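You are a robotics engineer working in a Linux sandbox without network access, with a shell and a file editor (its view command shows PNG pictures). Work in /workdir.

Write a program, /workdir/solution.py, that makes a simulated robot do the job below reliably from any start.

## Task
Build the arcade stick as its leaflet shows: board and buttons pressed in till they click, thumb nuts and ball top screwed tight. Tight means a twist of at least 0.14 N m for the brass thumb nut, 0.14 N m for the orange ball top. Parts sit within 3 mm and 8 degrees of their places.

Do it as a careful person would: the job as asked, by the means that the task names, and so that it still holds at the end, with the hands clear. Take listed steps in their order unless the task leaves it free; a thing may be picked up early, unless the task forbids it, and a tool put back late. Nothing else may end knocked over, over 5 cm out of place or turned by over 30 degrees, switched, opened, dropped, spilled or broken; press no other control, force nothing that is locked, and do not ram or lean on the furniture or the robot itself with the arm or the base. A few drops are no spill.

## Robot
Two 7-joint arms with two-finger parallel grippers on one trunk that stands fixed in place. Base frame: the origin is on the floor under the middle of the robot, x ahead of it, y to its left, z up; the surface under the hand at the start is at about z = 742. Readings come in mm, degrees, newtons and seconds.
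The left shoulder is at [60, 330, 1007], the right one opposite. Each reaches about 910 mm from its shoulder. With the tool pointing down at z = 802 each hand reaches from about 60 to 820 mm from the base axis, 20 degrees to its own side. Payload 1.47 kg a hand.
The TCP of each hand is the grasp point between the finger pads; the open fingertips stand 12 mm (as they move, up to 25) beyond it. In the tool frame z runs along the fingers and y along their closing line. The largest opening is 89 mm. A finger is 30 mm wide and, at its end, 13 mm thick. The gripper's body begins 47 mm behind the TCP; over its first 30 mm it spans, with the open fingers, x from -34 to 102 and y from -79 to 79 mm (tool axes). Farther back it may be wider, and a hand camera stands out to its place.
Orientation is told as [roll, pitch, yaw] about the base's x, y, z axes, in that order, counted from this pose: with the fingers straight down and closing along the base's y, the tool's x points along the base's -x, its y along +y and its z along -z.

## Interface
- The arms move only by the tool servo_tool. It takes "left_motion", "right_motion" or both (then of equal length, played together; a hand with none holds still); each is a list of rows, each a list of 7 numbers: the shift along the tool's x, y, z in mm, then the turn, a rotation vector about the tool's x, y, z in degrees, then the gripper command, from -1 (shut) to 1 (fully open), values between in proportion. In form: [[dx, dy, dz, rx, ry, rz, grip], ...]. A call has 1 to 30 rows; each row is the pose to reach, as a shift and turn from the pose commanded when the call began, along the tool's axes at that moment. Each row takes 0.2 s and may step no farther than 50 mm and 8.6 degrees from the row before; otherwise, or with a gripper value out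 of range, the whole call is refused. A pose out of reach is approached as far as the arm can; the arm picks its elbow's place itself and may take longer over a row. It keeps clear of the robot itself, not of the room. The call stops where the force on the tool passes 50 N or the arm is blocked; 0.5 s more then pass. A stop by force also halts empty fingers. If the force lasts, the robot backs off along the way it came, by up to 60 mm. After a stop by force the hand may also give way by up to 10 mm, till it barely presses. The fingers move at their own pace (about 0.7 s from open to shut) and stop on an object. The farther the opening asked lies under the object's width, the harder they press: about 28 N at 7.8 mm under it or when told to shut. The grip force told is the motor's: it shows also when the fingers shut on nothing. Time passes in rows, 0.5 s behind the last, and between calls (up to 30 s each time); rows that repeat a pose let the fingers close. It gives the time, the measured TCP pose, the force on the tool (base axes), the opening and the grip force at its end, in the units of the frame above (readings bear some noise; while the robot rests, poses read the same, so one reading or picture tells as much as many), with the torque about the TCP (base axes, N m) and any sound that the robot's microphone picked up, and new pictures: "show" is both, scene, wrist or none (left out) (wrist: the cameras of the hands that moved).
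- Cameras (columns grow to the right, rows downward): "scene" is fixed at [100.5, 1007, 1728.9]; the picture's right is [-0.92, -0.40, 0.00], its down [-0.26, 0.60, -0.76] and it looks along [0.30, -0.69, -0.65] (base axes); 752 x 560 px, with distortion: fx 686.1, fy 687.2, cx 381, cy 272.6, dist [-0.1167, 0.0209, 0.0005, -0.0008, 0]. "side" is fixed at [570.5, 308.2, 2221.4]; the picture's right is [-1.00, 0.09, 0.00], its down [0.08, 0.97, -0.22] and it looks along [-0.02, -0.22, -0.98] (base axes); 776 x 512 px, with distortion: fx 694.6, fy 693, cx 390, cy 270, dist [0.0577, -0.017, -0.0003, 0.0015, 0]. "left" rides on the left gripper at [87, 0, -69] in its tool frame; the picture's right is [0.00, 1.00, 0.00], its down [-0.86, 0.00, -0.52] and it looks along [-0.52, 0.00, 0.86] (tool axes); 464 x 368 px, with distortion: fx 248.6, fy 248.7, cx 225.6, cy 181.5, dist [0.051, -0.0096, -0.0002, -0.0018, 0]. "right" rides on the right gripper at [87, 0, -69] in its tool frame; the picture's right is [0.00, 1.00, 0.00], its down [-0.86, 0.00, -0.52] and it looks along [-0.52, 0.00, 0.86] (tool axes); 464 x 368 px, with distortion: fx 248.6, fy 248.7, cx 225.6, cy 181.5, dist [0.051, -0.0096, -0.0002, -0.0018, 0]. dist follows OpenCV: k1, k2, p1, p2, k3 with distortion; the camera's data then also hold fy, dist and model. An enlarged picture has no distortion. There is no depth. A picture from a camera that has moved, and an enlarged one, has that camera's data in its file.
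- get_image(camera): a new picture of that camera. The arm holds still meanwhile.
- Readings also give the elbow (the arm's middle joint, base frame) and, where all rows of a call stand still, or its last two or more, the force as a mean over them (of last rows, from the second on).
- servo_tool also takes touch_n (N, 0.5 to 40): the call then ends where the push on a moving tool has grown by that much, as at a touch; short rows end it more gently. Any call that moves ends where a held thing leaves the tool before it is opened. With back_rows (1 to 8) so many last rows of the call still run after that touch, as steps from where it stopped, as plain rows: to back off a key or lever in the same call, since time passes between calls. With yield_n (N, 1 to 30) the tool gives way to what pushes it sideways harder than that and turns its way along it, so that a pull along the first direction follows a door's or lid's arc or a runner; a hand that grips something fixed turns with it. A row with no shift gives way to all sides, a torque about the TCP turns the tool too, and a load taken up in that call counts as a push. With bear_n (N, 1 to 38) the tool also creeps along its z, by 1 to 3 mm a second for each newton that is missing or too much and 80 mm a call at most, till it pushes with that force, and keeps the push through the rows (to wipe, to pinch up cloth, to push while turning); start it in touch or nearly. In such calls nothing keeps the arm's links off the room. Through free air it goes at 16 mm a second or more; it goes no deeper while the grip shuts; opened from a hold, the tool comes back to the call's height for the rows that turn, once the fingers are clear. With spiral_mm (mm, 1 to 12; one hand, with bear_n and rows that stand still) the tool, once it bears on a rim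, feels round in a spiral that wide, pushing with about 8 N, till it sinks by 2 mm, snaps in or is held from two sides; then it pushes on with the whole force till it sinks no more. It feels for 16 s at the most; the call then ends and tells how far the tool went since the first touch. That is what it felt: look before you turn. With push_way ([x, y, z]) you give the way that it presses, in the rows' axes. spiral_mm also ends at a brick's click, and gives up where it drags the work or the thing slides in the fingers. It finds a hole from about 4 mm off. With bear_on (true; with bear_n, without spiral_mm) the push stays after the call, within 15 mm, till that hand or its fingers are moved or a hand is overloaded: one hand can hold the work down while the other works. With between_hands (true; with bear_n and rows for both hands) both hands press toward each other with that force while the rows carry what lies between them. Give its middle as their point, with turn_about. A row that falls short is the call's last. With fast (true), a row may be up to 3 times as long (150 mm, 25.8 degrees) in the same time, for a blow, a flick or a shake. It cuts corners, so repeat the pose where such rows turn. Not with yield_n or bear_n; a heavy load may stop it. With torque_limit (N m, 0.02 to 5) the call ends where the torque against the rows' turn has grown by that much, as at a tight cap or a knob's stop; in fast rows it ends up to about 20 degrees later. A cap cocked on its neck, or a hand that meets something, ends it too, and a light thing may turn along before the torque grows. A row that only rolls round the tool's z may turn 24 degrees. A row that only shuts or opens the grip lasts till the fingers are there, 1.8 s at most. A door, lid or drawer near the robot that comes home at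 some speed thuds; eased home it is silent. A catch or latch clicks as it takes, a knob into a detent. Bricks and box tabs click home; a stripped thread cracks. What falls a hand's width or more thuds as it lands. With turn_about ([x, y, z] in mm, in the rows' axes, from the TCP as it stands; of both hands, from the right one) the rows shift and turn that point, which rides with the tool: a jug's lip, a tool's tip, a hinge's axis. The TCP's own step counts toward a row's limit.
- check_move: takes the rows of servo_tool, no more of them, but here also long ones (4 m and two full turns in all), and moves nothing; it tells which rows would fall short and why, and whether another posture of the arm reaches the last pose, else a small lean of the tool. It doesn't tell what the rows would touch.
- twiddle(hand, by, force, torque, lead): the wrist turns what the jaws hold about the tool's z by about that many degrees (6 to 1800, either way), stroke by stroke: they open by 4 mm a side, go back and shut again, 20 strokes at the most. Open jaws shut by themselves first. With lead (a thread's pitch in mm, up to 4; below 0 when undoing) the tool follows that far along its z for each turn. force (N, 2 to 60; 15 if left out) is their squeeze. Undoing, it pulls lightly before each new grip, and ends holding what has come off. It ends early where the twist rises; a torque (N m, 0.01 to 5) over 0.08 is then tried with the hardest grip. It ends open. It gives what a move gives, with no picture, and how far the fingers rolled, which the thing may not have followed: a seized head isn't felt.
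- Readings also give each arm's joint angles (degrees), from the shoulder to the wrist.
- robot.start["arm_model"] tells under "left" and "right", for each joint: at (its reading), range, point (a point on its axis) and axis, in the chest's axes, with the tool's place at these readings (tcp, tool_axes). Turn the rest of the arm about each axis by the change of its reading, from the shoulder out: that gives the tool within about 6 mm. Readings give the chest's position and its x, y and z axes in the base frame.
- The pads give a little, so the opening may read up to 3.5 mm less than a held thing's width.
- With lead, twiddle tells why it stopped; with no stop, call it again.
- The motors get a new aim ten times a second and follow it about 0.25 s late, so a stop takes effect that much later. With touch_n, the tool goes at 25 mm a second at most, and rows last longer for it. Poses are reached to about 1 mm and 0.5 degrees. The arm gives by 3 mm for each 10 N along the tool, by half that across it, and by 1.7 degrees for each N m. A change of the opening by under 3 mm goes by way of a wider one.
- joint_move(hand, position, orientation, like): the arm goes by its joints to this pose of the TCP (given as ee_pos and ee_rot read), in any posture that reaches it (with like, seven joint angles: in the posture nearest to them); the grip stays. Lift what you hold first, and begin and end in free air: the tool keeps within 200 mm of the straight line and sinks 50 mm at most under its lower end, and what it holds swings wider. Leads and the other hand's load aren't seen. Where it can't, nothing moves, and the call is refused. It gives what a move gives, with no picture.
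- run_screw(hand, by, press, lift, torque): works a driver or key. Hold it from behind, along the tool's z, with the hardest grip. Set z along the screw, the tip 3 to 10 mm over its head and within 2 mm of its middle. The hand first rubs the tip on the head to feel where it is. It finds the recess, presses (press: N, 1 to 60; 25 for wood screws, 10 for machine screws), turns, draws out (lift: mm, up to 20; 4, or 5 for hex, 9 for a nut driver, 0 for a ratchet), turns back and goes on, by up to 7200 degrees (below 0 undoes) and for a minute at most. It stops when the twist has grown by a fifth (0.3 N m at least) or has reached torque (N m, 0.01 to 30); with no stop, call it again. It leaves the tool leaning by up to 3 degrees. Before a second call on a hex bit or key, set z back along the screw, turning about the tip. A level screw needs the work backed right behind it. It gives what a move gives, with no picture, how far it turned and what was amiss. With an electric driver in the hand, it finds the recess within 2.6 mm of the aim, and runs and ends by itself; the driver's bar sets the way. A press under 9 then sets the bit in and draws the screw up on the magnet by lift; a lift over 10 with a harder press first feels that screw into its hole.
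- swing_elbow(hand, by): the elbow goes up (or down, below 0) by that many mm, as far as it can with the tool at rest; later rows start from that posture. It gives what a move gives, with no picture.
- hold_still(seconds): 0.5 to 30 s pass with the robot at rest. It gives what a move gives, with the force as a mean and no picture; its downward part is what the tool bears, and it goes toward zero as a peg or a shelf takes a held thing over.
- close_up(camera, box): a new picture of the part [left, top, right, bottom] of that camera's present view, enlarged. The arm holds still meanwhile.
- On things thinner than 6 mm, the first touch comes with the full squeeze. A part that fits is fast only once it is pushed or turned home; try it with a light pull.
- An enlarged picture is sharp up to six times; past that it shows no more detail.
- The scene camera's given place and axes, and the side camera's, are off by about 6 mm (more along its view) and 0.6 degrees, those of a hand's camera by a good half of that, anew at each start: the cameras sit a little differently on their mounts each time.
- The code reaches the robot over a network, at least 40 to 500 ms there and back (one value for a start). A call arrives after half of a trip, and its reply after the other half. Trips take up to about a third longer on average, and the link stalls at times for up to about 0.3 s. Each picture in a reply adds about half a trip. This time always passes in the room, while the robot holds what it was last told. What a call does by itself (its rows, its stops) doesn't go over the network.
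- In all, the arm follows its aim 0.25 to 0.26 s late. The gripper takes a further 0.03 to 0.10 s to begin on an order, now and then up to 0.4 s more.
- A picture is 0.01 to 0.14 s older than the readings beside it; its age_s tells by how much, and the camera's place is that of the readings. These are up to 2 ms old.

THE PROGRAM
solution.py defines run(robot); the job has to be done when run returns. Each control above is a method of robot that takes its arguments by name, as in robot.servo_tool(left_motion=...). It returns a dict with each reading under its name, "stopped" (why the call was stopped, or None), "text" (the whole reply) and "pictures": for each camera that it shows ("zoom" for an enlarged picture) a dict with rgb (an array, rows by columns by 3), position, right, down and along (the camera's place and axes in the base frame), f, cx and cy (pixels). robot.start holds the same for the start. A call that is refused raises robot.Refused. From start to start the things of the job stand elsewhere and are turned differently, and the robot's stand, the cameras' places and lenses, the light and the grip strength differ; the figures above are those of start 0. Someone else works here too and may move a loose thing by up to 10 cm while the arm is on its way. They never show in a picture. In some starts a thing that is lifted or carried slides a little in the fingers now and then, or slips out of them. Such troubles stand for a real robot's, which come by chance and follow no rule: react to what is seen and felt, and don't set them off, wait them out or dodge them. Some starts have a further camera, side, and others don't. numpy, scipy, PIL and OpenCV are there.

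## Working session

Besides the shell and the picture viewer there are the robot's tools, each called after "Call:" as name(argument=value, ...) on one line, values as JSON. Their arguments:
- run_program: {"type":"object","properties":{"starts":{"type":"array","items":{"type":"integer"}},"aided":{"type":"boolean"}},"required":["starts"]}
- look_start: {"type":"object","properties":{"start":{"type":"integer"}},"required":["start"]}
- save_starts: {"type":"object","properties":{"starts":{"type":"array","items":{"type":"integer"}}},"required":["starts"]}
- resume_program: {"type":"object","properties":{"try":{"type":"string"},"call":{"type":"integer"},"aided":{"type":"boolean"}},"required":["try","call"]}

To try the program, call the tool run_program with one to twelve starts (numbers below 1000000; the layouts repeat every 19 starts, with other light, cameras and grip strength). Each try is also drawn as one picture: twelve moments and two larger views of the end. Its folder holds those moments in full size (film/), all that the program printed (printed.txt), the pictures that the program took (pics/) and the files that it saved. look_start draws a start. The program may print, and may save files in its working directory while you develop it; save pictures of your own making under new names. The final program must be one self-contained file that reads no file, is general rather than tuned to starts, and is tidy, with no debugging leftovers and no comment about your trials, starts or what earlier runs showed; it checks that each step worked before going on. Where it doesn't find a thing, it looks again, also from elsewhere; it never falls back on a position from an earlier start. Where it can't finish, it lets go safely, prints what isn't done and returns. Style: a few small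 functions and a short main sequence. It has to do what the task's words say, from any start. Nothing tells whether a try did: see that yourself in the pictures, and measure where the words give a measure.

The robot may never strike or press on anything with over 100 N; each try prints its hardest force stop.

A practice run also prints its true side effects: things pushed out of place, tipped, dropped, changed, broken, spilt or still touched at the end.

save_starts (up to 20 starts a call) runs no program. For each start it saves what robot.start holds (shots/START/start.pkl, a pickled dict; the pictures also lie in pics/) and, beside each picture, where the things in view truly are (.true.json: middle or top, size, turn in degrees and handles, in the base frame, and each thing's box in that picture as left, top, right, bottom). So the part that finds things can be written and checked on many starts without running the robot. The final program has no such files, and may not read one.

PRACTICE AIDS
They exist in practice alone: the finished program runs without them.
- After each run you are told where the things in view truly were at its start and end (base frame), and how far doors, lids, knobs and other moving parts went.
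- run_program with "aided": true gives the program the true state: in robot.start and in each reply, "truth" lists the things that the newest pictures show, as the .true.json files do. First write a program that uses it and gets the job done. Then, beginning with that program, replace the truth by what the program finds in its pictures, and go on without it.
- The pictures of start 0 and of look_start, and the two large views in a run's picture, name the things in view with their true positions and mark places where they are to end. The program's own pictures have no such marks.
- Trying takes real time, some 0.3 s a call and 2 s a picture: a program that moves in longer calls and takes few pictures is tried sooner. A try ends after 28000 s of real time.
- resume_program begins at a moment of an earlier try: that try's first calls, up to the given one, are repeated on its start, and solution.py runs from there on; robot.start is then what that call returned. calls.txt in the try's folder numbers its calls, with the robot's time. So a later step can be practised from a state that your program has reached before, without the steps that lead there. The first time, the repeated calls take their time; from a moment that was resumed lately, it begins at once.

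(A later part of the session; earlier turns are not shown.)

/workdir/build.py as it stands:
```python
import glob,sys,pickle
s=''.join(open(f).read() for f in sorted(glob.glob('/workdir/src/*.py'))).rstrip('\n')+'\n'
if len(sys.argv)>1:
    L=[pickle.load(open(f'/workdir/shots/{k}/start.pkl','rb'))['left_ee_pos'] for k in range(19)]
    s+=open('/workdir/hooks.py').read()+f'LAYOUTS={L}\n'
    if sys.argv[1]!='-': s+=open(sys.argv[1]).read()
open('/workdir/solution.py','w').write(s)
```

```bash
cd /workdir && cat src/f_job.py; cat hooks.py
```

```text
# ---------------------------------------------------------------- grasps

@dataclass(eq=False)
class Grasp:
    part: Part
    tool: np.ndarray
    width: float
    held: np.ndarray               # the part's pose in the tool's frame
    risk: float = 0.0              # a cost for holding less well than others

    def tool_for(self, pose):
        return pose @ inv(self.held)

    @property
    def pitch(self):
        """The tool's pitch at which the part is upright."""
        return np.degrees(np.arctan2(self.held[0, 2], -self.held[2, 2]))


def above_table(tool, width, points=()):
    """How far the fingertips, or the lowest of the points, are above the table."""
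    corners = carry(tool, [(x, 0, fingertip(width)) for x in (-15, 15)])
    return np.vstack([corners, *points])[:, 2].min() - TABLE


def panel_grasps(pose, pitch=45):
    """The fingers are too wide for the holes, but with the tool pitched a corner of each goes into one."""
    depth = min(9, pose[2, 3] + 2.7 - TABLE)
    for a, b in combinations(np.array(HOLES["red"] + HOLES["yellow"]), 2):
        width = norm(b - a) - 2 * np.sqrt(15 ** 2 - depth ** 2)
        for flip in (-90, 90):
            tool = tool_pose(0 * UP, np.degrees(np.arctan2(*(b - a)[::-1])) + flip, pitch)
            tool = centred(tool, (-15, 0, fingertip(width)), np.r_[(a + b) / 2, 3 - depth])
            yield Grasp(PANEL, pose @ tool, width, inv(tool), risk=1.8 * (64 - norm(b - a)))


def grasps(part, pose):
    """The ways to take the part: from above or with a lean, and always square to its axis."""
    turns = np.arange(0, 360, part.period or 15)
    if not part.period and 10 < tilt_of(pose) < 170:
        turns = np.degrees(np.arctan2(pose[2, 1], pose[2, 0])) + np.array([0, 180])
    for turn, (across, width), pitch in product(turns, part.grips, (-20, -10, 0, 10, 20, 30)):
        jaws = pose @ upright(0 * UP, turn + across)
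        if abs(jaws[2, 1]) < 0.4:
            tool = tool_pose(0 * UP, heading_of(jaws), pitch)
            tool = centred(tool, (fingertip(width) - part.bite) * UP, carry(pose, part.band * UP))
            tool = raised(tool, max(0, -above_table(tool, width) + 0.8 * (part.bite > 4)))
            yield Grasp(part, tool, width, inv(tool) @ pose @ upright(0 * UP, turn))


def is_seated(part, pose, seat):
    """Whether the part is in its place, or needs only to be pressed or screwed home."""
    offset = inv(seat) @ pose
    turned = part.period and abs(wrap(yaw_of(offset), part.period)) > 4
    slack = part.depths[1] + 1 if part.crown or part.lead else max(2.5, part.depths[1] / 4)
    return norm(offset[:2, 3]) < (8 if part is PANEL else 2.8) and offset[2, 3] < slack and tilt_of(offset) < 8 and not turned


# ---------------------------------------------------------------- the job

CROWDED = 200              # from this cost on, the hand feels its way


class Job:
    def __init__(self, robot):
        self.rig = Rig(robot)
        self.arms = [Arm(self.rig, "left"), Arm(self.rig, "right")]
        self.arm = self.bench = self.case = self.grasp = None
        self.surveys, self.matches, self.missed, self.done = 0, [], [], []
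        self.last_seen, self.visited = None, []         # the present part's pose, and the poses tried for it

    @property
    def covered(self):
        return any(part is PANEL for part, _ in self.done)

    @property
    def landmark(self):
        """What the case is known by, and how high up that is."""
        return (lid_with(self.done), RIM) if self.covered else (CASE, 0)

    def on_case(self, point):
        return self.case is not None and CASE_ROOM.contains(carry(inv(self.case), point))

    def use(self, arm):
        for other in self.arms:
            if other is not arm:
                other.park()
        self.arm = arm
        return arm

    def go_to_best(self, options):
        """Of the options (cost, arm, poses to visit, label), starts on the best that can be done; gives its label."""
        now, may_unwind = {arm: arm.pose for arm in self.arms}, not self.grasp or self.grasp.part is not PANEL

        def rating(option):
            cost, arm, poses, _ = option
            effort = norm((poses[0] - now[arm])[:3, 3]) + abs(arm.winding(poses[0]) - arm.winding(now[arm]))
            repeats = sum(other is arm and norm((poses[0] - pose)[:3] * (1, 1, 1, 0.03)) < 0.6 for other, pose in self.visited)
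            return cost + effort / 25 + 40 * repeats + arm.strain(poses[0]) + arm.strain(poses[-1])

        rated = sorted(((rating(option), option) for option in options), key=lambda pair: pair[0])
        for total, (cost, arm, poses, label) in rated[:40]:
            if total < np.inf and self.use(arm).can_visit(poses, may_unwind):
                self.visited.append((arm, poses[0]))
                arm.travel(poses[0], **{"touch_n": 12} if cost >= CROWDED else {})
                return label
        raise Setback("no hand can get there")

    # Finding things

    def scan(self):
        """Views of the whole bench, each time from other places."""
        views, aside = [], (0, 60, -40)[self.surveys % 3]
        stops = [(390, 450), (390, 250), (390, 50), (560, 50), (560, 250), (560, 450)]
        for arm in self.arms:
            self.use(arm).set_opening(0)
            for winding, route in [(38, stops), (200, stops[::-1])]:
                for x, y in route:
                    tcp = np.array([x, arm.side * (y + aside), TABLE + 245])
                    arm.move(*arm.route(arm.pose, arm.wound(tcp, winding)))
                    views.append(arm.look())
        self.surveys += 1
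        return views

    def survey(self):
        """Maps the bench, and notes where the case is and where the parts that are left may be."""
        views = self.scan()
        if self.bench is None:
            panel = Scan(views).search(PANEL, resting(PANEL, [STAND], [0]), 1)[0][0]
            for arm in self.arms[::-1]:
                panel = self.use(arm).calibrate(panel)
        scan = Scan(views)
        self.bench, self.matches = Bench(scan.heights()), []
        if self.case is None:
            part, level = self.landmark
            self.locate_case(raised(scan.search(part, resting(part, [level], [0]), 1)[0][0], -level))
        for part, count in Counter(part for part, _ in STEPS[len(self.done):]).items():
            lid = (LID,) * self.covered
            poses = resting(part, part.levels + lid, [0]) + resting(part, (0, *lid), (40, 90, 180) * part.tumbles)
            matches = [self.weigh(part, *match) for match in scan.search(part, poses, 9 if part is NUT else 5)]
            self.matches += matches
            for match in sorted(matches, key=lambda match: -match.score)[:count]:
                self.bench.stamp(part, match.pose)
        self.bench.stamp(CASE, self.case)
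        self.bench.stamp(LEVER, self.case @ frame(STEPS[0][1]))

    def weigh(self, part, pose, score):
        """A match counts for less among other things, and for nothing where its like is already built in."""
        match = Match(part, pose, score)
        if not self.on_case(match.middle):
            match.score *= 0.6 + 0.4 * self.bench.bareness(match.middle, part.radius + 12)
        if any(other is part and match.is_near(carry(self.case, place)) for other, place in self.done):
            match.score = 0
        return match

    def rating(self, match):
        """Low where the part was missed before or another one matches better; high near where it was last seen."""
        doubts = [other for other in self.matches if other.score > match.score]
        doubts += [other for other in self.missed if other.part is match.part]
        hint = self.last_seen is not None and match.is_near(self.last_seen[:3, 3], 120)
        return match.score * 0.6 ** sum(match.is_near(other.middle) for other in doubts) * (1.4 if hint else 1)

    def find(self, part):
        """Looks closely at the likeliest places of the part till it is there; gives its pose."""
        if self.last_seen is not None:
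            with suppress(NotThere):
                return self.inspect(part, self.last_seen)
        likely = sorted((match for match in self.matches if match.part is part), key=self.rating, reverse=True)[:3]
        for match in [match for match in likely if self.rating(match) > 0.65 * self.rating(likely[0])]:
            self.matches.remove(match)
            with suppress(NotThere):
                return self.inspect(part, match.pose)
        raise Setback(f"no {part.name} is in sight")

    def inspect(self, part, guess):
        """Looks closely from two sides; gives the part's pose near the guess."""
        middle, views = carry(guess, part.middle), []
        for _ in range(2):
            options = []
            for arm in self.arms:
                tools = [arm.facing(middle, 225 + 0.7 * part.radius, *turn) for turn in product(ANY_TURN, (0, -20, 20))]
                tools = [tool for tool in tools if all((tool @ arm.mount)[:3, 2] @ view.camera[:3, 2] < 0.89 for view in views)]
                options += [(crowding + 180 - tilt_of(tool), arm, [tool], None)
                            for tool, crowding in zip(tools, self.bench.crowding(tools, 89, middle))]
                arm.set_opening(89)
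            self.go_to_best(options)
            views.append(self.arm.look_at(part, guess))
        on_lid = self.covered and self.on_case(middle)
        pose, quality = identify(views, part, guess, (TABLE + LID) * on_lid)
        if quality < part.match:
            self.missed.append(Match(part, guess, 0))
            raise NotThere(f"the {part.name} isn't where it was expected")
        return pose

    def locate_case(self, guess):
        (part, level), self.case = self.landmark, None
        self.case = raised(self.inspect(part, raised(guess, level)), -level)

    def follow_case(self):
        """Sees where the covered case is now, from where the hand stands."""
        part, level = self.landmark
        seen, quality = track(self.arm.look(), part, raised(self.case, level))
        self.case = raised(seen, -level) if quality > 0.9 * part.match else None
        if self.case is None:
            raise Setback("the case has moved")

    # Taking and carrying

    def take(self, part, pose, goals):
        """Picks the part up; tells whether the grasp lets it go straight to one of the goals."""
        self.bench.clear(part, pose)
        ways, gap = (list(panel_grasps(pose)), 8) if part is PANEL else (list(grasps(part, pose)), 14)
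        costs = self.bench.crowding([way.tool for way in ways], [way.width + gap for way in ways], carry(pose, part.middle))
        options = []
        for (grasp, cost), arm in product(zip(ways, costs), self.arms):
            path, cost = [raised(grasp.tool, 45), grasp.tool], cost + grasp.risk
            if part is PANEL or abs(grasp.pitch) < 5:
                ends = sorted((grasp.tool_for(self.case @ goal) for goal in goals), key=arm.strain)
                options += [(cost, arm, [*path, end], (grasp, True)) for end in ends[:2]]
            if part is not PANEL:
                detour = 60 + 1.5 * max(0, abs(grasp.pitch - 20) - 40) + 180 - tilt_of(grasp.tool)
                options.append((cost + detour, arm, path, (grasp, False)))
        grasp, direct = self.go_to_best(options)
        self.arm.work_fingers(grasp.width + gap)
        seen, quality = track(self.arm.look_at(part, pose), part, pose)
        if quality < 0.8 * part.match:
            raise Setback(f"the {part.name} has moved")
        self.close_on(grasp, (seen - pose)[:3, 3])
        return direct

    def close_on(self, grasp, shift):
        arm, part, tool = self.arm, grasp.part, nudged(grasp.tool, shift)
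        arm.settle(raised(tool, part.bite + min(12, part.height - part.band) + 4), 1.0)
        if arm.lower(tool, 4) > part.bite:
            raise Setback(f"something is in the way of the fingers at the {part.name}")
        if self.rig.reply["stopped"]:
            arm.move(raised(arm.pose, max(0, fingertip(grasp.width) - fingertip(arm.opening))))
        arm.work_fingers(0)
        self.grasp, grasp.held = grasp, inv(arm.pose) @ tool @ grasp.held
        arm.move(raised(arm.pose, 30), step=10)
        self.check_grasp()

    def check_grasp(self):
        """Makes sure that the part is still in the fingers, and sees how it sits there."""
        arm, part, guess = self.arm, self.grasp.part, self.arm.pose @ self.grasp.held
        if arm.opening < 3:
            raise Setback(f"the {part.name} has slipped out")
        view = arm.look_at(part, guess)
        level, free = track(view, part, guess), best_fit([view], part, [guess], 0)
        slid = abs(free[0] - level[0])[2, 3] > 1.6 or norm(turn_of(free[0] @ inv(level[0]))) > 2
        pose, quality = free if slid and free[1] > level[1] + 0.14 or part is PANEL else level
        if quality < 0.7 * part.match:
            raise Setback(f"the {part.name} isn't held as it should be")
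        self.grasp.held = inv(arm.pose) @ pose

    def free_spots(self):
        """Poses of the tool, with costs, that stand the held part as upright as can be where both hands reach it."""
        opening, grasp, part = self.arm.opening, self.grasp, self.grasp.part
        room = CELL * cv2.distanceTransform(np.uint8(self.bench.heights == 0), cv2.DIST_L2, 5)[::10, ::10].ravel()
        spots = GRID[::10, ::10].reshape(-1, 3)
        costs = 2 * (part.radius + 35 - room).clip(0) + norm(spots - (500, 0, TABLE), axis=1) / 8
        for k in costs.argsort()[:12]:
            tools = [tool_pose(spots[k], yaw, np.clip(grasp.pitch, -20, 60)) for yaw in ANY_TURN]
            tools = [centred(tool, carry(grasp.held, part.middle), spots[k]) for tool in tools]
            height = above_table(tools[0], opening, part.shape.hull(tools[0] @ grasp.held))
            tools = [raised(tool, 0.5 - height) for tool in tools]
            yield from zip(costs[k] + self.bench.crowding(tools, opening + 10, spots[k]), tools)

    def set_down(self):
        """Stands the held part on a free spot, or lays the panel back where it was; gives its pose."""
        arm, grasp, part = self.arm, self.grasp, self.grasp.part
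        spots = [(CROWDED, grasp.tool_for(self.last_seen))] if part is PANEL else self.free_spots()
        arm.lower(self.go_to_best([(cost, arm, [raised(tool, 15), tool], tool) for cost, tool in spots]), 4)
        pose = arm.pose @ grasp.held
        return self.release(levelled(part, pose) if tilt_of(pose) < 30 else pose)

    def release(self, pose):
        self.arm.let_go()
        self.grasp, self.last_seen = None, pose
        return pose

    # Putting together

    def insert(self, goals):
        """Brings the held part to one of the goals, which are poses in the case's frame, and lets it go there."""
        arm, grasp, part = self.arm, self.grasp, self.grasp.part
        entry, caught, free = part.depths
        tools = [grasp.tool_for(self.case @ goal) for goal in goals]
        goal = self.go_to_best([(0, arm, [raised(tool, entry + 15), tool], goal) for tool, goal in zip(tools, goals)])
< truncated lines 290-302 >
...f.case @ goal, 1.5 * bool(part.crown) + 4 * bool(part.lead)))
        if self.covered:
            self.follow_case()
        elif part is not PANEL:
            self.locate_case(self.case)
        return pose

    def press(self, part, seat):
        """Presses the part home with shut fingers till it clicks."""
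        tcp = carry(seat, (part.crown + fingertip(0)) * UP)
        tools = [tool_pose(tcp, yaw_of(seat) + turn) for turn in ((0, 180) if part is BOARD else ANY_TURN)]
        for force in (10, 25):
            if not self.rig.clicked:
                for arm in self.arms:
                    arm.set_opening(0)
                tool = self.go_to_best([(0, arm, [raised(tool, 35), tool], tool) for arm, tool in product(self.arms, tools)])
                self.arm.settle(raised(tool, min(part.depths[1], 10) + 3), 1.0)
                self.arm.lower(raised(tool, -8), force)
        if not self.rig.clicked and self.inspect(part, seat)[2, 3] > seat[2, 3] + 0.7:
            raise Setback(f"the {part.name} didn't click")

    def screw(self, part, pose, place):
        """Turns the part down its thread till it is seated and tight."""
        tight, width = False, part.grips[0][1]
        for _ in range(4):
            tcp = carry(pose, (part.band - part.bite + 1 + fingertip(width)) * UP)
            tools = [(arm, arm.wound(tcp, 170)) for arm in self.arms]
            tool = self.go_to_best([(0, arm, [raised(tool, 35), tool], tool) for arm, tool in tools])
            arm = self.arm
            arm.set_opening(width + 12)
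            arm.settle(raised(tool, part.height), 0.6)
            arm.lower(tool, 5)
            arm.work_fingers(0)
            if tight:
                arm.twiddle(-240, force=40, lead=-part.lead)
                arm.work_fingers(0)
            arm.bear(3)
            tight = arm.tighten(part.lead)
            arm.let_go()
            self.case = nudged(self.case, (arm.pose - tool)[:3, 3] * (1, 1, 0))
            self.follow_case()
            pose = self.inspect(part, self.case @ frame(place))
            if tight and pose[2, 3] < TABLE + place[2] + 1.8:
                return
        raise Setback(f"the {part.name} doesn't come tight")

    def mount(self, part, place):
        """Brings a part to its place, if need be by way of the bench, and makes it fast there."""
        for arm in self.arms:
            if arm.is_twisted:
                arm.park()
        pose = self.find(part)
        for _ in range(6):
            self.last_seen, seat = pose, self.case @ frame(place)
            if is_seated(part, pose, seat):
                return self.fasten(part, pose, place)
            # The wrist can't give the panel half a turn in one grasp, so then it is first laid crosswise on the case.
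            crosswise = part is PANEL and abs(yaw_of(inv(seat) @ pose)) > 130
            goals = CROSSWISE if crosswise else [upright(place, turn) for turn in part.turns]
            pose = self.inspect(part, self.insert(goals) if self.take(part, pose, goals) else self.set_down())
        raise Setback(f"the {part.name} doesn't go into its place")

    def fasten(self, part, pose, place):
        if part.crown:
            self.press(part, self.case @ frame(place))
        if part.lead:
            self.screw(part, pose, place)
        if part is PANEL:
            self.case = raised(pose, -RIM)

    # Recovering

    def empty_hand(self):
        if self.grasp and self.arm.opening > 3:
            self.set_down()
        elif self.grasp:
            self.grasp, self.last_seen = None, upright((*self.arm.pose[:2, 3], TABLE))

    def build_in(self, part, place):
        """Does one step of the leaflet; after each setback it looks over the bench and tries again."""
        self.rig.clicked, self.last_seen, self.visited = False, None, []
        for tries_left in range(7, -1, -1):
            try:
                self.empty_hand()
                if self.bench is None or tries_left < 7:
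                    self.survey()
                self.mount(part, place)
                return self.done.append((part, place))
            except Setback as setback:
                if not tries_left:
                    raise
                print(f"Looking again: {setback}.")

    def withdraw(self):
        for step in (self.empty_hand, *[arm.park for arm in self.arms]):
            with suppress(Setback):
                step()


def run(robot):
    job = Job(robot)
    try:
        for part, place in STEPS:
            job.build_in(part, place)
        print("The arcade stick is built.")
    except Setback as setback:
        print(f"Stopped, since {setback}. Not done: {', '.join(part.name for part, _ in STEPS[len(job.done):])}.")
    job.withdraw()


# ======== development hooks
import time, pickle, traceback, sys
np.set_printoptions(suppress=True,linewidth=200,precision=1)
LOG=open('log.txt','w'); T0=time.time(); NK=[0]; RIG=[None]; LIMIT=[9000]; JOB=[None]
class TimeUp(BaseException): pass
def log(*a): print(*a,file=LOG,flush=True)
def P(pose): return f'{pose[:3,3].round(2).tolist()} yaw {yaw_of(pose):.1f} tilt {tilt_of(pose):.1f}'
def extra(r): return ' | '.join(l for l in r['text'].split('\n') if not re.match(r'(left|right)_|chest|t:|(left|right) joints|stops so far',l))
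def draw(v,E=None,s=1.0):
    im=v.rgb.copy()
    if E is not None and len(E):
      for u,w in v.project(E[:,:3]):
        if abs(u)<3000 and abs(w)<3000: cv2.circle(im,(int(u*16),int(w*16)),12,(255,0,255),-1,cv2.LINE_AA,4)
    return im[...,::-1]
def pack(v): return dict(rgb=cv2.imencode('.jpg',v.rgb,[cv2.IMWRITE_JPEG_QUALITY,96,cv2.IMWRITE_JPEG_SAMPLING_FACTOR,cv2.IMWRITE_JPEG_SAMPLING_FACTOR_444])[1],f=v.f,centre=v.centre,tool=v.tool,opening=v.opening,arm=v.arm.name,mount=v.arm.mount,gains=v.arm.gains)
def keep(tag,views,part,guess,pose,q,**more):
    NK[0]+=1; name=f'k{NK[0]:03d}_{tag}_{part.name.split()[0]}'
    cv2.imwrite(name+'.jpg',np.hstack([draw(v,placed(pose,v.outline(part.shape,pose))) for v in views]))
    pickle.dump(dict(views=[pack(v) for v in views],part=part.name,guess=guess,pose=pose,q=q,**more),open(name+'.pkl','wb'))
    c=JOB[0].case if JOB[0] else None
    rel=f' in case {(inv(c)@pose)[:3,3].round(1).tolist()}' if c is not None and JOB[0].on_case(pose[:3,3]+5*UP) else ''
    log(f'  {name} q {q:.2f} {P(pose)} moved {(pose-guess)[:3,3].round(2).tolist()}{rel}')
def _wrap():
    global identify,track,best_fit
    ask0,id0,track0,bf0,init0=Rig.ask,identify,track,best_fit,Setback.__init__
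    def ask(self,control,**a):
        if time.time()-T0>LIMIT[0]: raise TimeUp()
        RIG[0]=self; r=ask0(self,control,**a)
        if control=='close_up': return r
        if control=='check_move':
            if 'every row' not in r['text']: log('    check',list(a)[0][:5],r['text'][:230].replace('\n',' '))
            return r
        h=a.get('hand') or list(a)[0].split('_')[0]; who='<'.join(f.name for f in traceback.extract_stack()[-2:-8:-1] if f.name not in('call','play','move','ask','best','<genexpr>'))
        log(f"    t{r['t']:.0f} [{time.time()-T0:.0f}] {h[0]} {who[:34]} {r[h+'_ee_pos']} {r[h+'_ee_rot']} F{r[h+'_force']} o{r[h+'_opening']} j{np.round(r[h+'_joint angles']).astype(int).tolist()} {extra(r)}")
        return r
    Rig.ask=ask
    def identify(views,part,guess,floor):
        pose,q=id0(views,part,guess,floor); keep('id',views,part,guess,pose,q,floor=floor); return pose,q
    def track(view,part,guess,*a):
        pose,q=track0(view,part,guess,*a); keep(sys._getframe(1).f_code.co_name,[view],part,guess,pose,q); return pose,q
    def best_fit(views,part,guesses,floor):
        pose,q=bf0(views,part,guesses,floor)
        if sys._getframe(1).f_code.co_name!='identify': log(f'      free q {q:.2f} {P(pose)} moved {(pose-guesses[0])[:3,3].round(2).tolist()}')
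        return pose,q
    def init(self,*a): log('SETBACK',*a); init0(self,*a)
    Setback.__init__=init
    scan0,survey0,mount0,cal0,best0=Job.scan,Job.survey,Job.mount,Arm.calibrate,Job.go_to_best
    def scan(self):
        JOB[0]=self; views=scan0(self); NK[0]+=1; self.sname=f'k{NK[0]:03d}_survey'; pickle.dump(dict(views=[pack(v) for v in views]),open(self.sname+'0.pkl','wb')); return views
    def survey(self):
        try: survey0(self)
        finally:
            if self.bench is not None:
                pickle.dump(dict(mounts={a.name:a.mount for a in self.arms},case=self.case,done=len(self.done)),open(self.sname+'1.pkl','wb'))
                cv2.imwrite(self.sname+'.png',cv2.applyColorMap(np.uint8(np.sqrt(self.bench.heights.clip(0,300)/300)*255),cv2.COLORMAP_TURBO)[::-1,::-1])
                for part in dict.fromkeys(m.part for m in self.matches): log(' found',part.name,[(m.pose[:3,3].round().astype(int).tolist(),round(tilt_of(m.pose)),round(float(m.score),2)) for m in self.matches if m.part is part])
    def mount(self,part,place):
        log(f'STEP {len(self.done)} {part.name} {place} t{self.rig.reply["t"]:.0f} [{time.time()-T0:.0f}] cpu {time.process_time():.0f}'); mount0(self,part,place); log('DONE',part.name,'case',P(self.case))
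    def calibrate(self,panel):
        m=self.mount; log('calibrate',self.name,P(panel)); look0=self.look; V=[]
        self.look=lambda *a:(V.append(look0(*a)),V[-1])[1]
        p=panel
        try: p=cal0(self,panel)
        finally:
            del self.look
            if V: keep('cal',V,PANEL,panel,p,0,mount0=m)
        log('calibrated',P(p),'mount',(inv(m)@self.mount)[:3,3],turn_of(inv(m)@self.mount)); return p
    def best(self,options):
        o=sorted(options,key=lambda o:o[0]); log('   options',sys._getframe(1).f_code.co_name,[(round(min(9999,float(x[0]))),x[1].name[0],round(heading_of(x[2][0])),round(180-tilt_of(x[2][0])),*([x[3][1]] if isinstance(x[3],tuple) else [])) for x in o[:4]]); return best0(self,options)
    Job.scan,Job.survey,Job.mount,Arm.calibrate,Job.go_to_best=scan,survey,mount,calibrate,best
_wrap()
_run=run
def run(robot):
    s=min(range(19),key=lambda k:norm(np.subtract(LAYOUTS[k],robot.start['left_ee_pos']))); log('layout',s)
    variant(s,robot)
    try: _run(robot)
    except TimeUp: log('TIME UP'); print('time up at step',len(JOB[0].done))
    except Exception: log(traceback.format_exc()); print(traceback.format_exc()[-400:])
    log(f'END t{RIG[0].reply["t"]:.0f} [{time.time()-T0:.0f}] cpu {time.process_time():.0f}')
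def variant(s,robot): pass
```

```bash
cd /workdir && sed -n 280,312p src/f_job.py; cat mock.py; cat sm.py; python3 build.py - && timeout 550 python3 mock.py 0 >/tmp/mock.out 2>&1; tail -5 /tmp/mock.out; grep -n -A12 Traceback /tmp/m/log.txt | head -40; grep -c STEP /tmp/m/log.txt; tail -3 /tmp/m/log.txt
```

```text
        return pose

    # Putting together

    def insert(self, goals):
        """Brings the held part to one of the goals, which are poses in the case's frame, and lets it go there."""
        arm, grasp, part = self.arm, self.grasp, self.grasp.part
        entry, caught, free = part.depths
        tools = [grasp.tool_for(self.case @ goal) for goal in goals]
        goal = self.go_to_best([(0, arm, [raised(tool, entry + 15), tool], goal) for tool, goal in zip(tools, goals)])
        self.rig.clicked = False
        for tries_left in (2, 1, 0):
            if self.covered:
                self.follow_case()
            self.check_grasp()
            tool = grasp.tool_for(self.case @ goal)
            if part is not PANEL and tilt_of(tool) < 165:
                raise Setback(f"the {part.name} has turned in the fingers")
            arm.settle(raised(tool, entry + 2), 0.4)
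            if arm.feel_in(raised(tool, free), caught - free) or self.rig.clicked or not tries_left:
                break
            arm.move(raised(arm.pose, 15), step=5)
        pose = self.release(raised(self.case @ goal, 1.5 * bool(part.crown) + 4 * bool(part.lead)))
        if self.covered:
            self.follow_case()
        elif part is not PANEL:
            self.locate_case(self.case)
        return pose

    def press(self, part, seat):
        """Presses the part home with shut fingers till it clicks."""
        tcp = carry(seat, (part.crown + fingertip(0)) * UP)
        tools = [tool_pose(tcp, yaw_of(seat) + turn) for turn in ((0, 180) if part is BOARD else ANY_TURN)]
import sys,os,glob,pickle,types,copy,json
s=int(sys.argv[1]); os.makedirs('/tmp/m',exist_ok=True); os.chdir('/tmp/m')
for f in glob.glob('/tmp/m/*'): os.remove(f)
src=open('/workdir/solution.py').read()
a=src.index('# ======== development hooks')
exec(compile(src[:a],'solution.py','exec'))
tr0,id0,bf0_=track,identify,best_fit
FULL=len(sys.argv)>2
def track(view,part,guess,*a):
    if FULL: tr0(view,part,guess,*a)
    return guess,0.9
def best_fit(views,part,guesses,floor):
    if FULL: bf0_(views,part,guesses,floor)
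    return guesses[0],0.9
def identify(views,part,guess,floor):
    if FULL: id0(views,part,guess,floor)
    return guess,0.9
f0=sorted(glob.glob(f'/workdir/runs/*_start{s}/k*_survey0.pkl'))[0]
S=pickle.load(open(f0,'rb')); M=pickle.load(open(f0.replace('0.pkl','1.pkl'),'rb'))['mounts']
scan0=Job.scan
def scan(self):
    scan0(self); V=[]
    for d in S['views']:
        arm=self.arms[d['arm']=='right']; arm.mount=M[d['arm']]
        v=View.__new__(View); v.rgb=cv2.imdecode(d['rgb'],1); v.f,v.centre,v.tool,v.opening,v.arm=d['f'],d['centre'],d['tool'],d['opening'],arm; V.append(v)
    return V
Job.scan=scan
cal0=Arm.calibrate
def cal(self,p):
    m=self.mount
    try: cal0(self,p)
    except Setback: pass
    self.mount=m; return p
Arm.calibrate=cal
exec(compile('\n'*src[:a].count('\n')+src[a:],'solution.py','exec'))
class Robot:
    class Refused(Exception): pass
    def __init__(self):
        self.start=pickle.load(open(f'/workdir/shots/{s}/start.pkl','rb')); self.r={k:v for k,v in self.start.items() if k!='pictures'}; self.r['stopped']=None
    def pose(self,h): return tool_pose(self.r[h+'_ee_pos'],*self.r[h+'_ee_rot'][::-1])
    def set(self,h,p):
        self.r=dict(self.r); self.r[h+'_ee_pos']=p[:3,3].round(1).tolist(); self.r[h+'_ee_rot']=Rotation.from_matrix((p@frame(turn=(0,180,0)))[:3,:3]).as_euler('xyz',degrees=True).round(1).tolist()
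        arm=[a for a in ARMS if a.name==h][0]; self.r[h+'_joint angles']=[0]*6+[arm.winding(p)-180]
    def servo_tool(self,**k):
        h=list(k)[0].split('_')[0]; rows=np.array(k[h+'_motion']); assert 1<=len(rows)<=30
        json.dumps(k)
        P_=[np.eye(4)]+[frame(r[:3],r[3:6]) for r in rows]
        for a,b in zip(P_,P_[1:]): assert norm((a-b)[:3,3])<=50 and norm(turn_of(inv(a)@b))<=8.6
        self.set(h,self.pose(h)@P_[-1]); self.r[h+'_opening']=max(20,(rows[-1][6]+1)*44.4); self.r['t']+=0.2*len(rows)+0.8; self.r['text']='heard: snap' if k.get('touch_n')==10 else ''
        return self.r
    def check_move(self,**k):
        json.dumps(k); assert len(list(k.values())[0])<=30; return dict(text='every row is in reach')
    def twiddle(self,**k):
        json.dumps(k); self.r=dict(self.r,text='rose to the torque'); return self.r
    def joint_move(self,**k):
        json.dumps(k); self.set(k['hand'],tool_pose(k['position'],k['orientation'][2])); return self.r
    def close_up(self,camera,box):
        assert 0<=box[0]<box[2]<=464 and 0<=box[1]<box[3]<=368,box
        z=464/(box[2]-box[0]); return dict(text='',pictures={'zoom':dict(rgb=np.random.randint(0,255,(374,464,3),np.uint8),f=248.6*z,cx=(225.6-box[0])*z,cy=(181.5-box[1])*z)})
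ARMS=[]; i0=Arm.__init__
def init(self,*a): i0(self,*a); ARMS.append(self)
Arm.__init__=init
run(Robot())
import re,glob,sys
for f in sorted(glob.glob('runs/%s_start*/log.txt'%sys.argv[1]),key=lambda f:int(f.split('start')[1].split('/')[0])):
    out=[];cur=None
    for l in open(f):
        if l.startswith('STEP'): w=l.split(); out.append(' '+w[1]+w[2][0]+':'); continue
        if not out: out.append('pre:')
        if l.startswith('SETBACK'): out.append('!')
        elif l.startswith('DONE'): pass
        elif re.match(r'    t\d+ ',l):
            who=l.split()[3]
            if 'heard' in l:
                h=re.search(r'heard: ([^|\n]*)',l)[1].strip(); out.append({'snap':'*' if 'press' in who else '+'}.get(h,'<'+h+'>'))
            if who.startswith('bear<feel'): out.append('S')
            elif who.startswith('insert<'): out.append('R')
            elif who.startswith('lower<set_down'): out.append('D')
            elif who.startswith('joint') or (who.startswith('park') and 'joint' in l): out.append('J')
            elif who.startswith('twiddle'): out.append('('+re.search(r'rolled: ([-\d]+)',l)[1]+('T' if 'rose to the torque' in l else 's' if 'slip' in l else '?' if 'stopped:' in l else '')+')')
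            elif 'stopped' in l and not who.startswith(('lower<feel','lower<press')): out.append('['+who.split('<')[0]+'<'+(who.split('<')+[''])[1][:5]+']')
    print(f.split('/')[1][9:],''.join(out))
The arcade stick is built.
20
DONE ball top case [375.93, -162.05, 742.0] yaw -89.3 tilt 0.0
    t1218 [55] l park<withdraw<run [350.0, 520.0, 1007.1] [-0.0, -0.0, 103.2] F[0.2, 0.4, 0.0] o88.8 j[0, 0, 0, 0, 0, 0, -110] 
END t1218 [55] cpu 62
```

```bash
cd /workdir && python3 sm.py 019; grep -h "twiddle<" runs/019_start20/log.txt | cut -c1-600 | head -20; ls runs/019_start20 | grep -v ^k
```

```text
20 pre: 0l:S 1b:!+ 2t: 3t:(1070)(1070)(76T)(180)(213T)(180)(184T)(180)(2T)(180)(267T)(150T) 4t:(1090)(1070)(21T)(2T) 5t:D(1070)(1080)(244T)(180)(2T)(22T) 6t:S(1170)(1056)(2T)(180)(96T)(180)(216T)(180)(244T)(180)(2T)(180)(295T)(1T) 7r:* 8r:* 9y:* 10y:* 11g:* 12g:* 13b:D* 14b:* 15w:* 16w:* 17s:SSRS 18d: 19b:(1050)(342T)(2T)
21 pre: 0l: 1b:+ 2t: 3t:(1070)(1080)(37T)(2T) 4t:D(1090)(1080)(12T)(2T) 5t:DS(1240)(929T)(180)(2T)(180)(28T)(81T) 6t:(1100)(1080)(64T)(180)(1T)(59T) 7r:* 8r:* 9y:* 10y:* 11g:* 12g:* 13b:* 14b:* 15w:* 16w:! 16w:!* 17s:D 18d: 19b:(1080)(312T)(2T)
23 pre: 0l: 1b:+ 2t:![travel<go_to]![travel<go_to]![travel<go_to]![travel<go_to]! 2t:! 3t:(1050)(1080)(42T)(2T) 4t:S(1080)(1080)(11T)(2T) 5t:D(1070)(1080)(37T)(2T) 6t:D(1110)(1031T)(2T) 7r:! 7r:!D* 8r:D* 9y:* 10y:* 11g:* 12g:* 13b:* 14b:* 15w:* 16w:* 17s:! 17s: 18d: 19b:(1070)(354T)(2T)
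24 pre: 0l:! 0l:! 1b:* 2t:J[travel<go_to]! 2t:! 3t:S(1080)(1060)(41T)(61T) 4t:D(1060)(1080)(32T)(89T) 5t:S(1080)(1080)(21T)(1T) 6t:S(1070)(1080)(31T)(31T) 7r:* 8r:* 9y:* 10y:* 11g:D* 12g:* 13b:* 14b:* 15w:* 16w:* 17s: 18d: 19b:(1110)(318T)(2T)
28 pre: 0l: 1b:!+ 2t: 3t:(1060)(1080)(42T)(2T) 4t:D(1070)(1080)(48T)(2T) 5t:D(1070)(1080)(11T)(2T) 6t:D(1110)(1032T)(64T) 7r:* 8r:* 9y:* 10y:* 11g:* 12g:D* 13b:* 14b:* 15w:* 16w:* 17s:S 18d:S 19b:(1070)(365T)(2T)
29 pre: 0l:S 1b:+ 2t: 3t:(1080)(1080)(12T)(2T) 4t:(1090)(1080)(21T)(29T) 5t:(1110)(1032T)(1T) 6t:D(1070)(1080)(31T)(2T) 7r:* 8r:* 9y:* 10y:* 11g:* 12g:* 13b:* 14b:* 15w:* 16w:* 17s: 18d: 19b:(1050)(342T)(2T)
30 pre: 0l: 1b:* 2t: 3t:(1070)(1080)(260T)(103T) 4t:(1080)(1080)(599)(390)(191T)(180)(596T)(2T) 5t:!!!!!!!!!!
31 pre: 0l:<thud>[travel<go_to]! 0l:![travel<go_to]! 0l:![lower<close] 1b:* 2t:JJJ[travel<go_to]! 2t:!S 3t:(820)(1080)(260T)(1T) 4t:(1110)(1031T)(2T) 5t:[lower<close](1050)(1110)(11T)(2T) 6t:D(1080)(1080)(42T)(2T) 7r:* 8r:* 9y:* 10y:* 11g:* 12g:* 13b:* 14b:* 15w:* 16w:* 17s:S 18d: 19b:(1110)(312T)(2T)
32 pre: 0l:S 1b:+ 2t:JJ 3t:(1080)(1080)(21T)(2T) 4t:(1070)(1080)(21T)(2T) 5t:(1040)(1080)(190T)(2T) 6t:D(1050)(1080)(135T)(2T) 7r:* 8r:* 9y:* 10y:!! 10y:* 11g:* 12g:* 13b:* 14b:* 15w:* 16w:* 17s:! 17s: 18d:S 19b:(1080)(312T)(2T)
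33 pre: 0l: 1b:+ 2t:[travel<go_to]! 2t:! 3t:S(1160)(1065)(2T)(180)(455T)(1T) 4t:DS(1070)(1080)(304T)(29T) 5t:(1110)(1080)(2T)(180)(61T)(180)(223T)(180)(29T)(161T) 6t:(1080)(1080)(22T)(1T) 7r:* 8r:* 9y:* 10y:* 11g:* 12g:* 13b:* 14b:* 15w:* 16w:* 17s:S 18d:S 19b:(1110)(312T)(2T)
34 pre: 0l: 1b:!+ 2t: 3t:(1060)(1080)(48T)(1T) 4t:(1110)(1031T)(0T) 5t:(1070)(1071T)(1T) 6t:(1070)(1070)(21T)(1T) 7r:* 8r:* 9y:* 10y:* 11g:! 11g:!* 12g:* 13b:* 14b:* 15w:* 16w:* 17s: 18d: 19b:(1080)(312T)(2T)
36 pre: 0l:[travel<go_to]! 0l:!! 1b:+ 2t: 3t:D(1080)(1080)(37T)(2T) 4t:(1080)(1080)(11T)(1T) 5t:D(1070)(1070)(42T)(180)(1T)(22T) 6t:(1090)(1080)(2T)(1T) 7r:* 8r:* 9y:* 10y:* 11g:* 12g:* 13b:* 14b:* 15w:* 16w:* 17s:S 18d:S 19b:(1080)(312T)(2T)
    t513 [925] r twiddle<tighten<screw<fasten [416.8, -71.2, 825.7] [0.1, 0.4, 55.4] F[0.0, 0.7, 0.0] o33.5 j[34, 8, 2, 133, 0, 39, 161] fingers rolled: 1070.0 | strokes: 7
    t581 [1078] r twiddle<tighten<screw<fasten [418.0, -70.6, 823.4] [0.5, -0.3, 65.1] F[-0.5, 0.6, -0.5] o33.0 j[31, 8, 5, 134, 0, 38, 151] fingers rolled: 1070.0 | strokes: 7
    t605 [1125] r twiddle<tighten<screw<fasten [418.0, -70.5, 823.4] [-0.5, 0.5, -145.7] F[-0.1, 0.2, -0.7] o33.0 j[19, 8, 17, 134, -3, 38, 4] fingers rolled: 76.0 | strokes: 2 | stopped: the twist at the wrist rose to the torque asked for
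    t623 [1155] r twiddle<tighten<screw<fasten [417.8, -71.8, 823.0] [0.1, -0.6, 94.9] F[-0.5, -0.5, 0.0] o33.6 j[28, 8, 7, 134, -1, 38, 121] fingers rolled: 180.0 | strokes: 3
    t656 [1201] r twiddle<tighten<screw<fasten [417.4, -71.6, 823.1] [-0.5, 0.5, -118.7] F[-0.1, 0.3, 0.3] o33.0 j[16, 8, 19, 134, -3, 38, -23] fingers rolled: 213.0 | strokes: 4 | stopped: the twist at the wrist rose to the torque asked for
    t665 [1220] r twiddle<tighten<screw<fasten [418.0, -71.7, 822.9] [0.5, -0.4, 61.7] F[0.4, 0.0, 0.9] o33.0 j[31, 8, 5, 134, 0, 38, 154] fingers rolled: 180.0 | strokes: 2
    t720 [1291] l twiddle<tighten<screw<fasten [418.0, -70.8, 824.2] [0.0, -0.2, 117.8] F[0.7, -1.3, -0.1] o32.9 j[19, 27, 32, 111, -19, 48, -1] fingers rolled: 184.0 | strokes: 4 | stopped: the twist at the wrist rose to the torque asked for
    t729 [1307] l twiddle<tighten<screw<fasten [418.1, -70.4, 824.4] [0.0, 0.2, -62.0] F[-0.1, 0.3, 0.6] o32.9 j[-2, 39, 58, 109, -40, 56, -167] fingers rolled: 180.0 | strokes: 2
    t748 [1333] l twiddle<tighten<screw<fasten [417.9, -70.4, 824.4] [0.3, 0.0, 116.2] F[-1.1, 0.2, 0.3] o32.9 j[24, 25, 26, 111, -14, 47, -6] fingers rolled: 2.0 | strokes: 2 | stopped: the twist at the wrist rose to the torque asked for
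    t757 [1348] l twiddle<tighten<screw<fasten [418.5, -69.8, 824.2] [-0.5, -0.1, -63.8] F[-0.7, -0.7, 0.2] o32.9 j[-1, 38, 56, 110, -38, 54, -171] fingers rolled: 180.0 | strokes: 2
    t792 [1403] l twiddle<tighten<screw<fasten [417.8, -70.0, 825.2] [-0.2, 0.2, 25.8] F[0.6, 0.1, 0.4] o32.9 j[13, 29, 39, 111, -23, 48, -90] fingers rolled: 267.0 | strokes: 4 | stopped: the twist at the wrist rose to the torque asked for
    t826 [1461] l twiddle<tighten<screw<fasten [418.2, -70.1, 825.4] [0.1, 0.3, 24.5] F[0.2, -0.2, -0.8] o32.9 j[13, 29, 39, 110, -23, 49, -92] fingers rolled: 150.0 | strokes: 5 | stopped: the twist at the wrist rose to the torque asked for
    t953 [1630] l twiddle<tighten<screw<fasten [281.5, -61.3, 826.8] [0.1, -0.5, -81.3] F[-0.3, -0.3, -0.3] o33.5 j[-10, 26, 72, 130, -36, 46, -175] fingers rolled: 1090.0 | strokes: 7
    t1022 [1776] l twiddle<tighten<screw<fasten [282.6, -61.0, 824.5] [-0.5, -0.4, -72.1] F[0.9, -0.2, -0.5] o33.0 j[0, 18, 61, 131, -24, 42, -175] fingers rolled: 1070.0 | strokes: 7
    t1042 [1810] l twiddle<tighten<screw<fasten [281.7, -60.6, 824.3] [0.4, 0.4, 71.4] F[0.7, -1.0, -0.4] o33.0 j[22, 11, 38, 132, -10, 40, -41] fingers rolled: 21.0 | strokes: 2 | stopped: the twist at the wrist rose to the torque asked for
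    t1053 [1829] l twiddle<tighten<screw<fasten [281.8, -60.5, 824.4] [0.4, 0.5, 67.3] F[0.8, 1.5, -0.3] o33.0 j[22, 11, 39, 132, -10, 40, -45] fingers rolled: 2.0 | strokes: 2 | stopped: the twist at the wrist rose to the torque asked for
    t1206 [2031] r twiddle<tighten<screw<fasten [402.7, -305.3, 826.9] [0.7, 0.1, 23.5] F[-0.6, -0.2, 0.3] o32.9 j[-13, -10, 18, 153, 6, 37, 156] fingers rolled: 1070.0 | strokes: 7
    t1273 [2158] r twiddle<tighten<screw<fasten [402.8, -305.4, 824.2] [0.2, -0.6, 23.3] F[-0.2, 0.1, -0.1] o32.9 j[-14, -10, 18, 154, 6, 35, 156] fingers rolled: 1080.0 | strokes: 7
    t1318 [2224] r twiddle<tighten<screw<fasten [402.6, -305.6, 823.3] [0.4, 0.4, -45.3] F[-0.6, 1.0, 0.3] o32.9 j[16, -9, -12, 154, -2, 35, -129] fingers rolled: 244.0 | strokes: 5 | stopped: the twist at the wrist rose to the torque asked for
    t1335 [2256] r twiddle<tighten<screw<fasten [402.8, -305.7, 823.1] [-0.4, -0.2, 134.4] F[-0.2, 0.8, 0.6] o32.9 j[-2, -9, 6, 154, 2, 35, 48] fingers rolled: 180.0 | strokes: 3
calls.txt
film
film.png
log.txt
pics
printed.txt
solution.py
```

```bash
cd /workdir && rm -rf src_020 && cp -r src src_020 && python3 build.py -
```

```text
(no output)
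```

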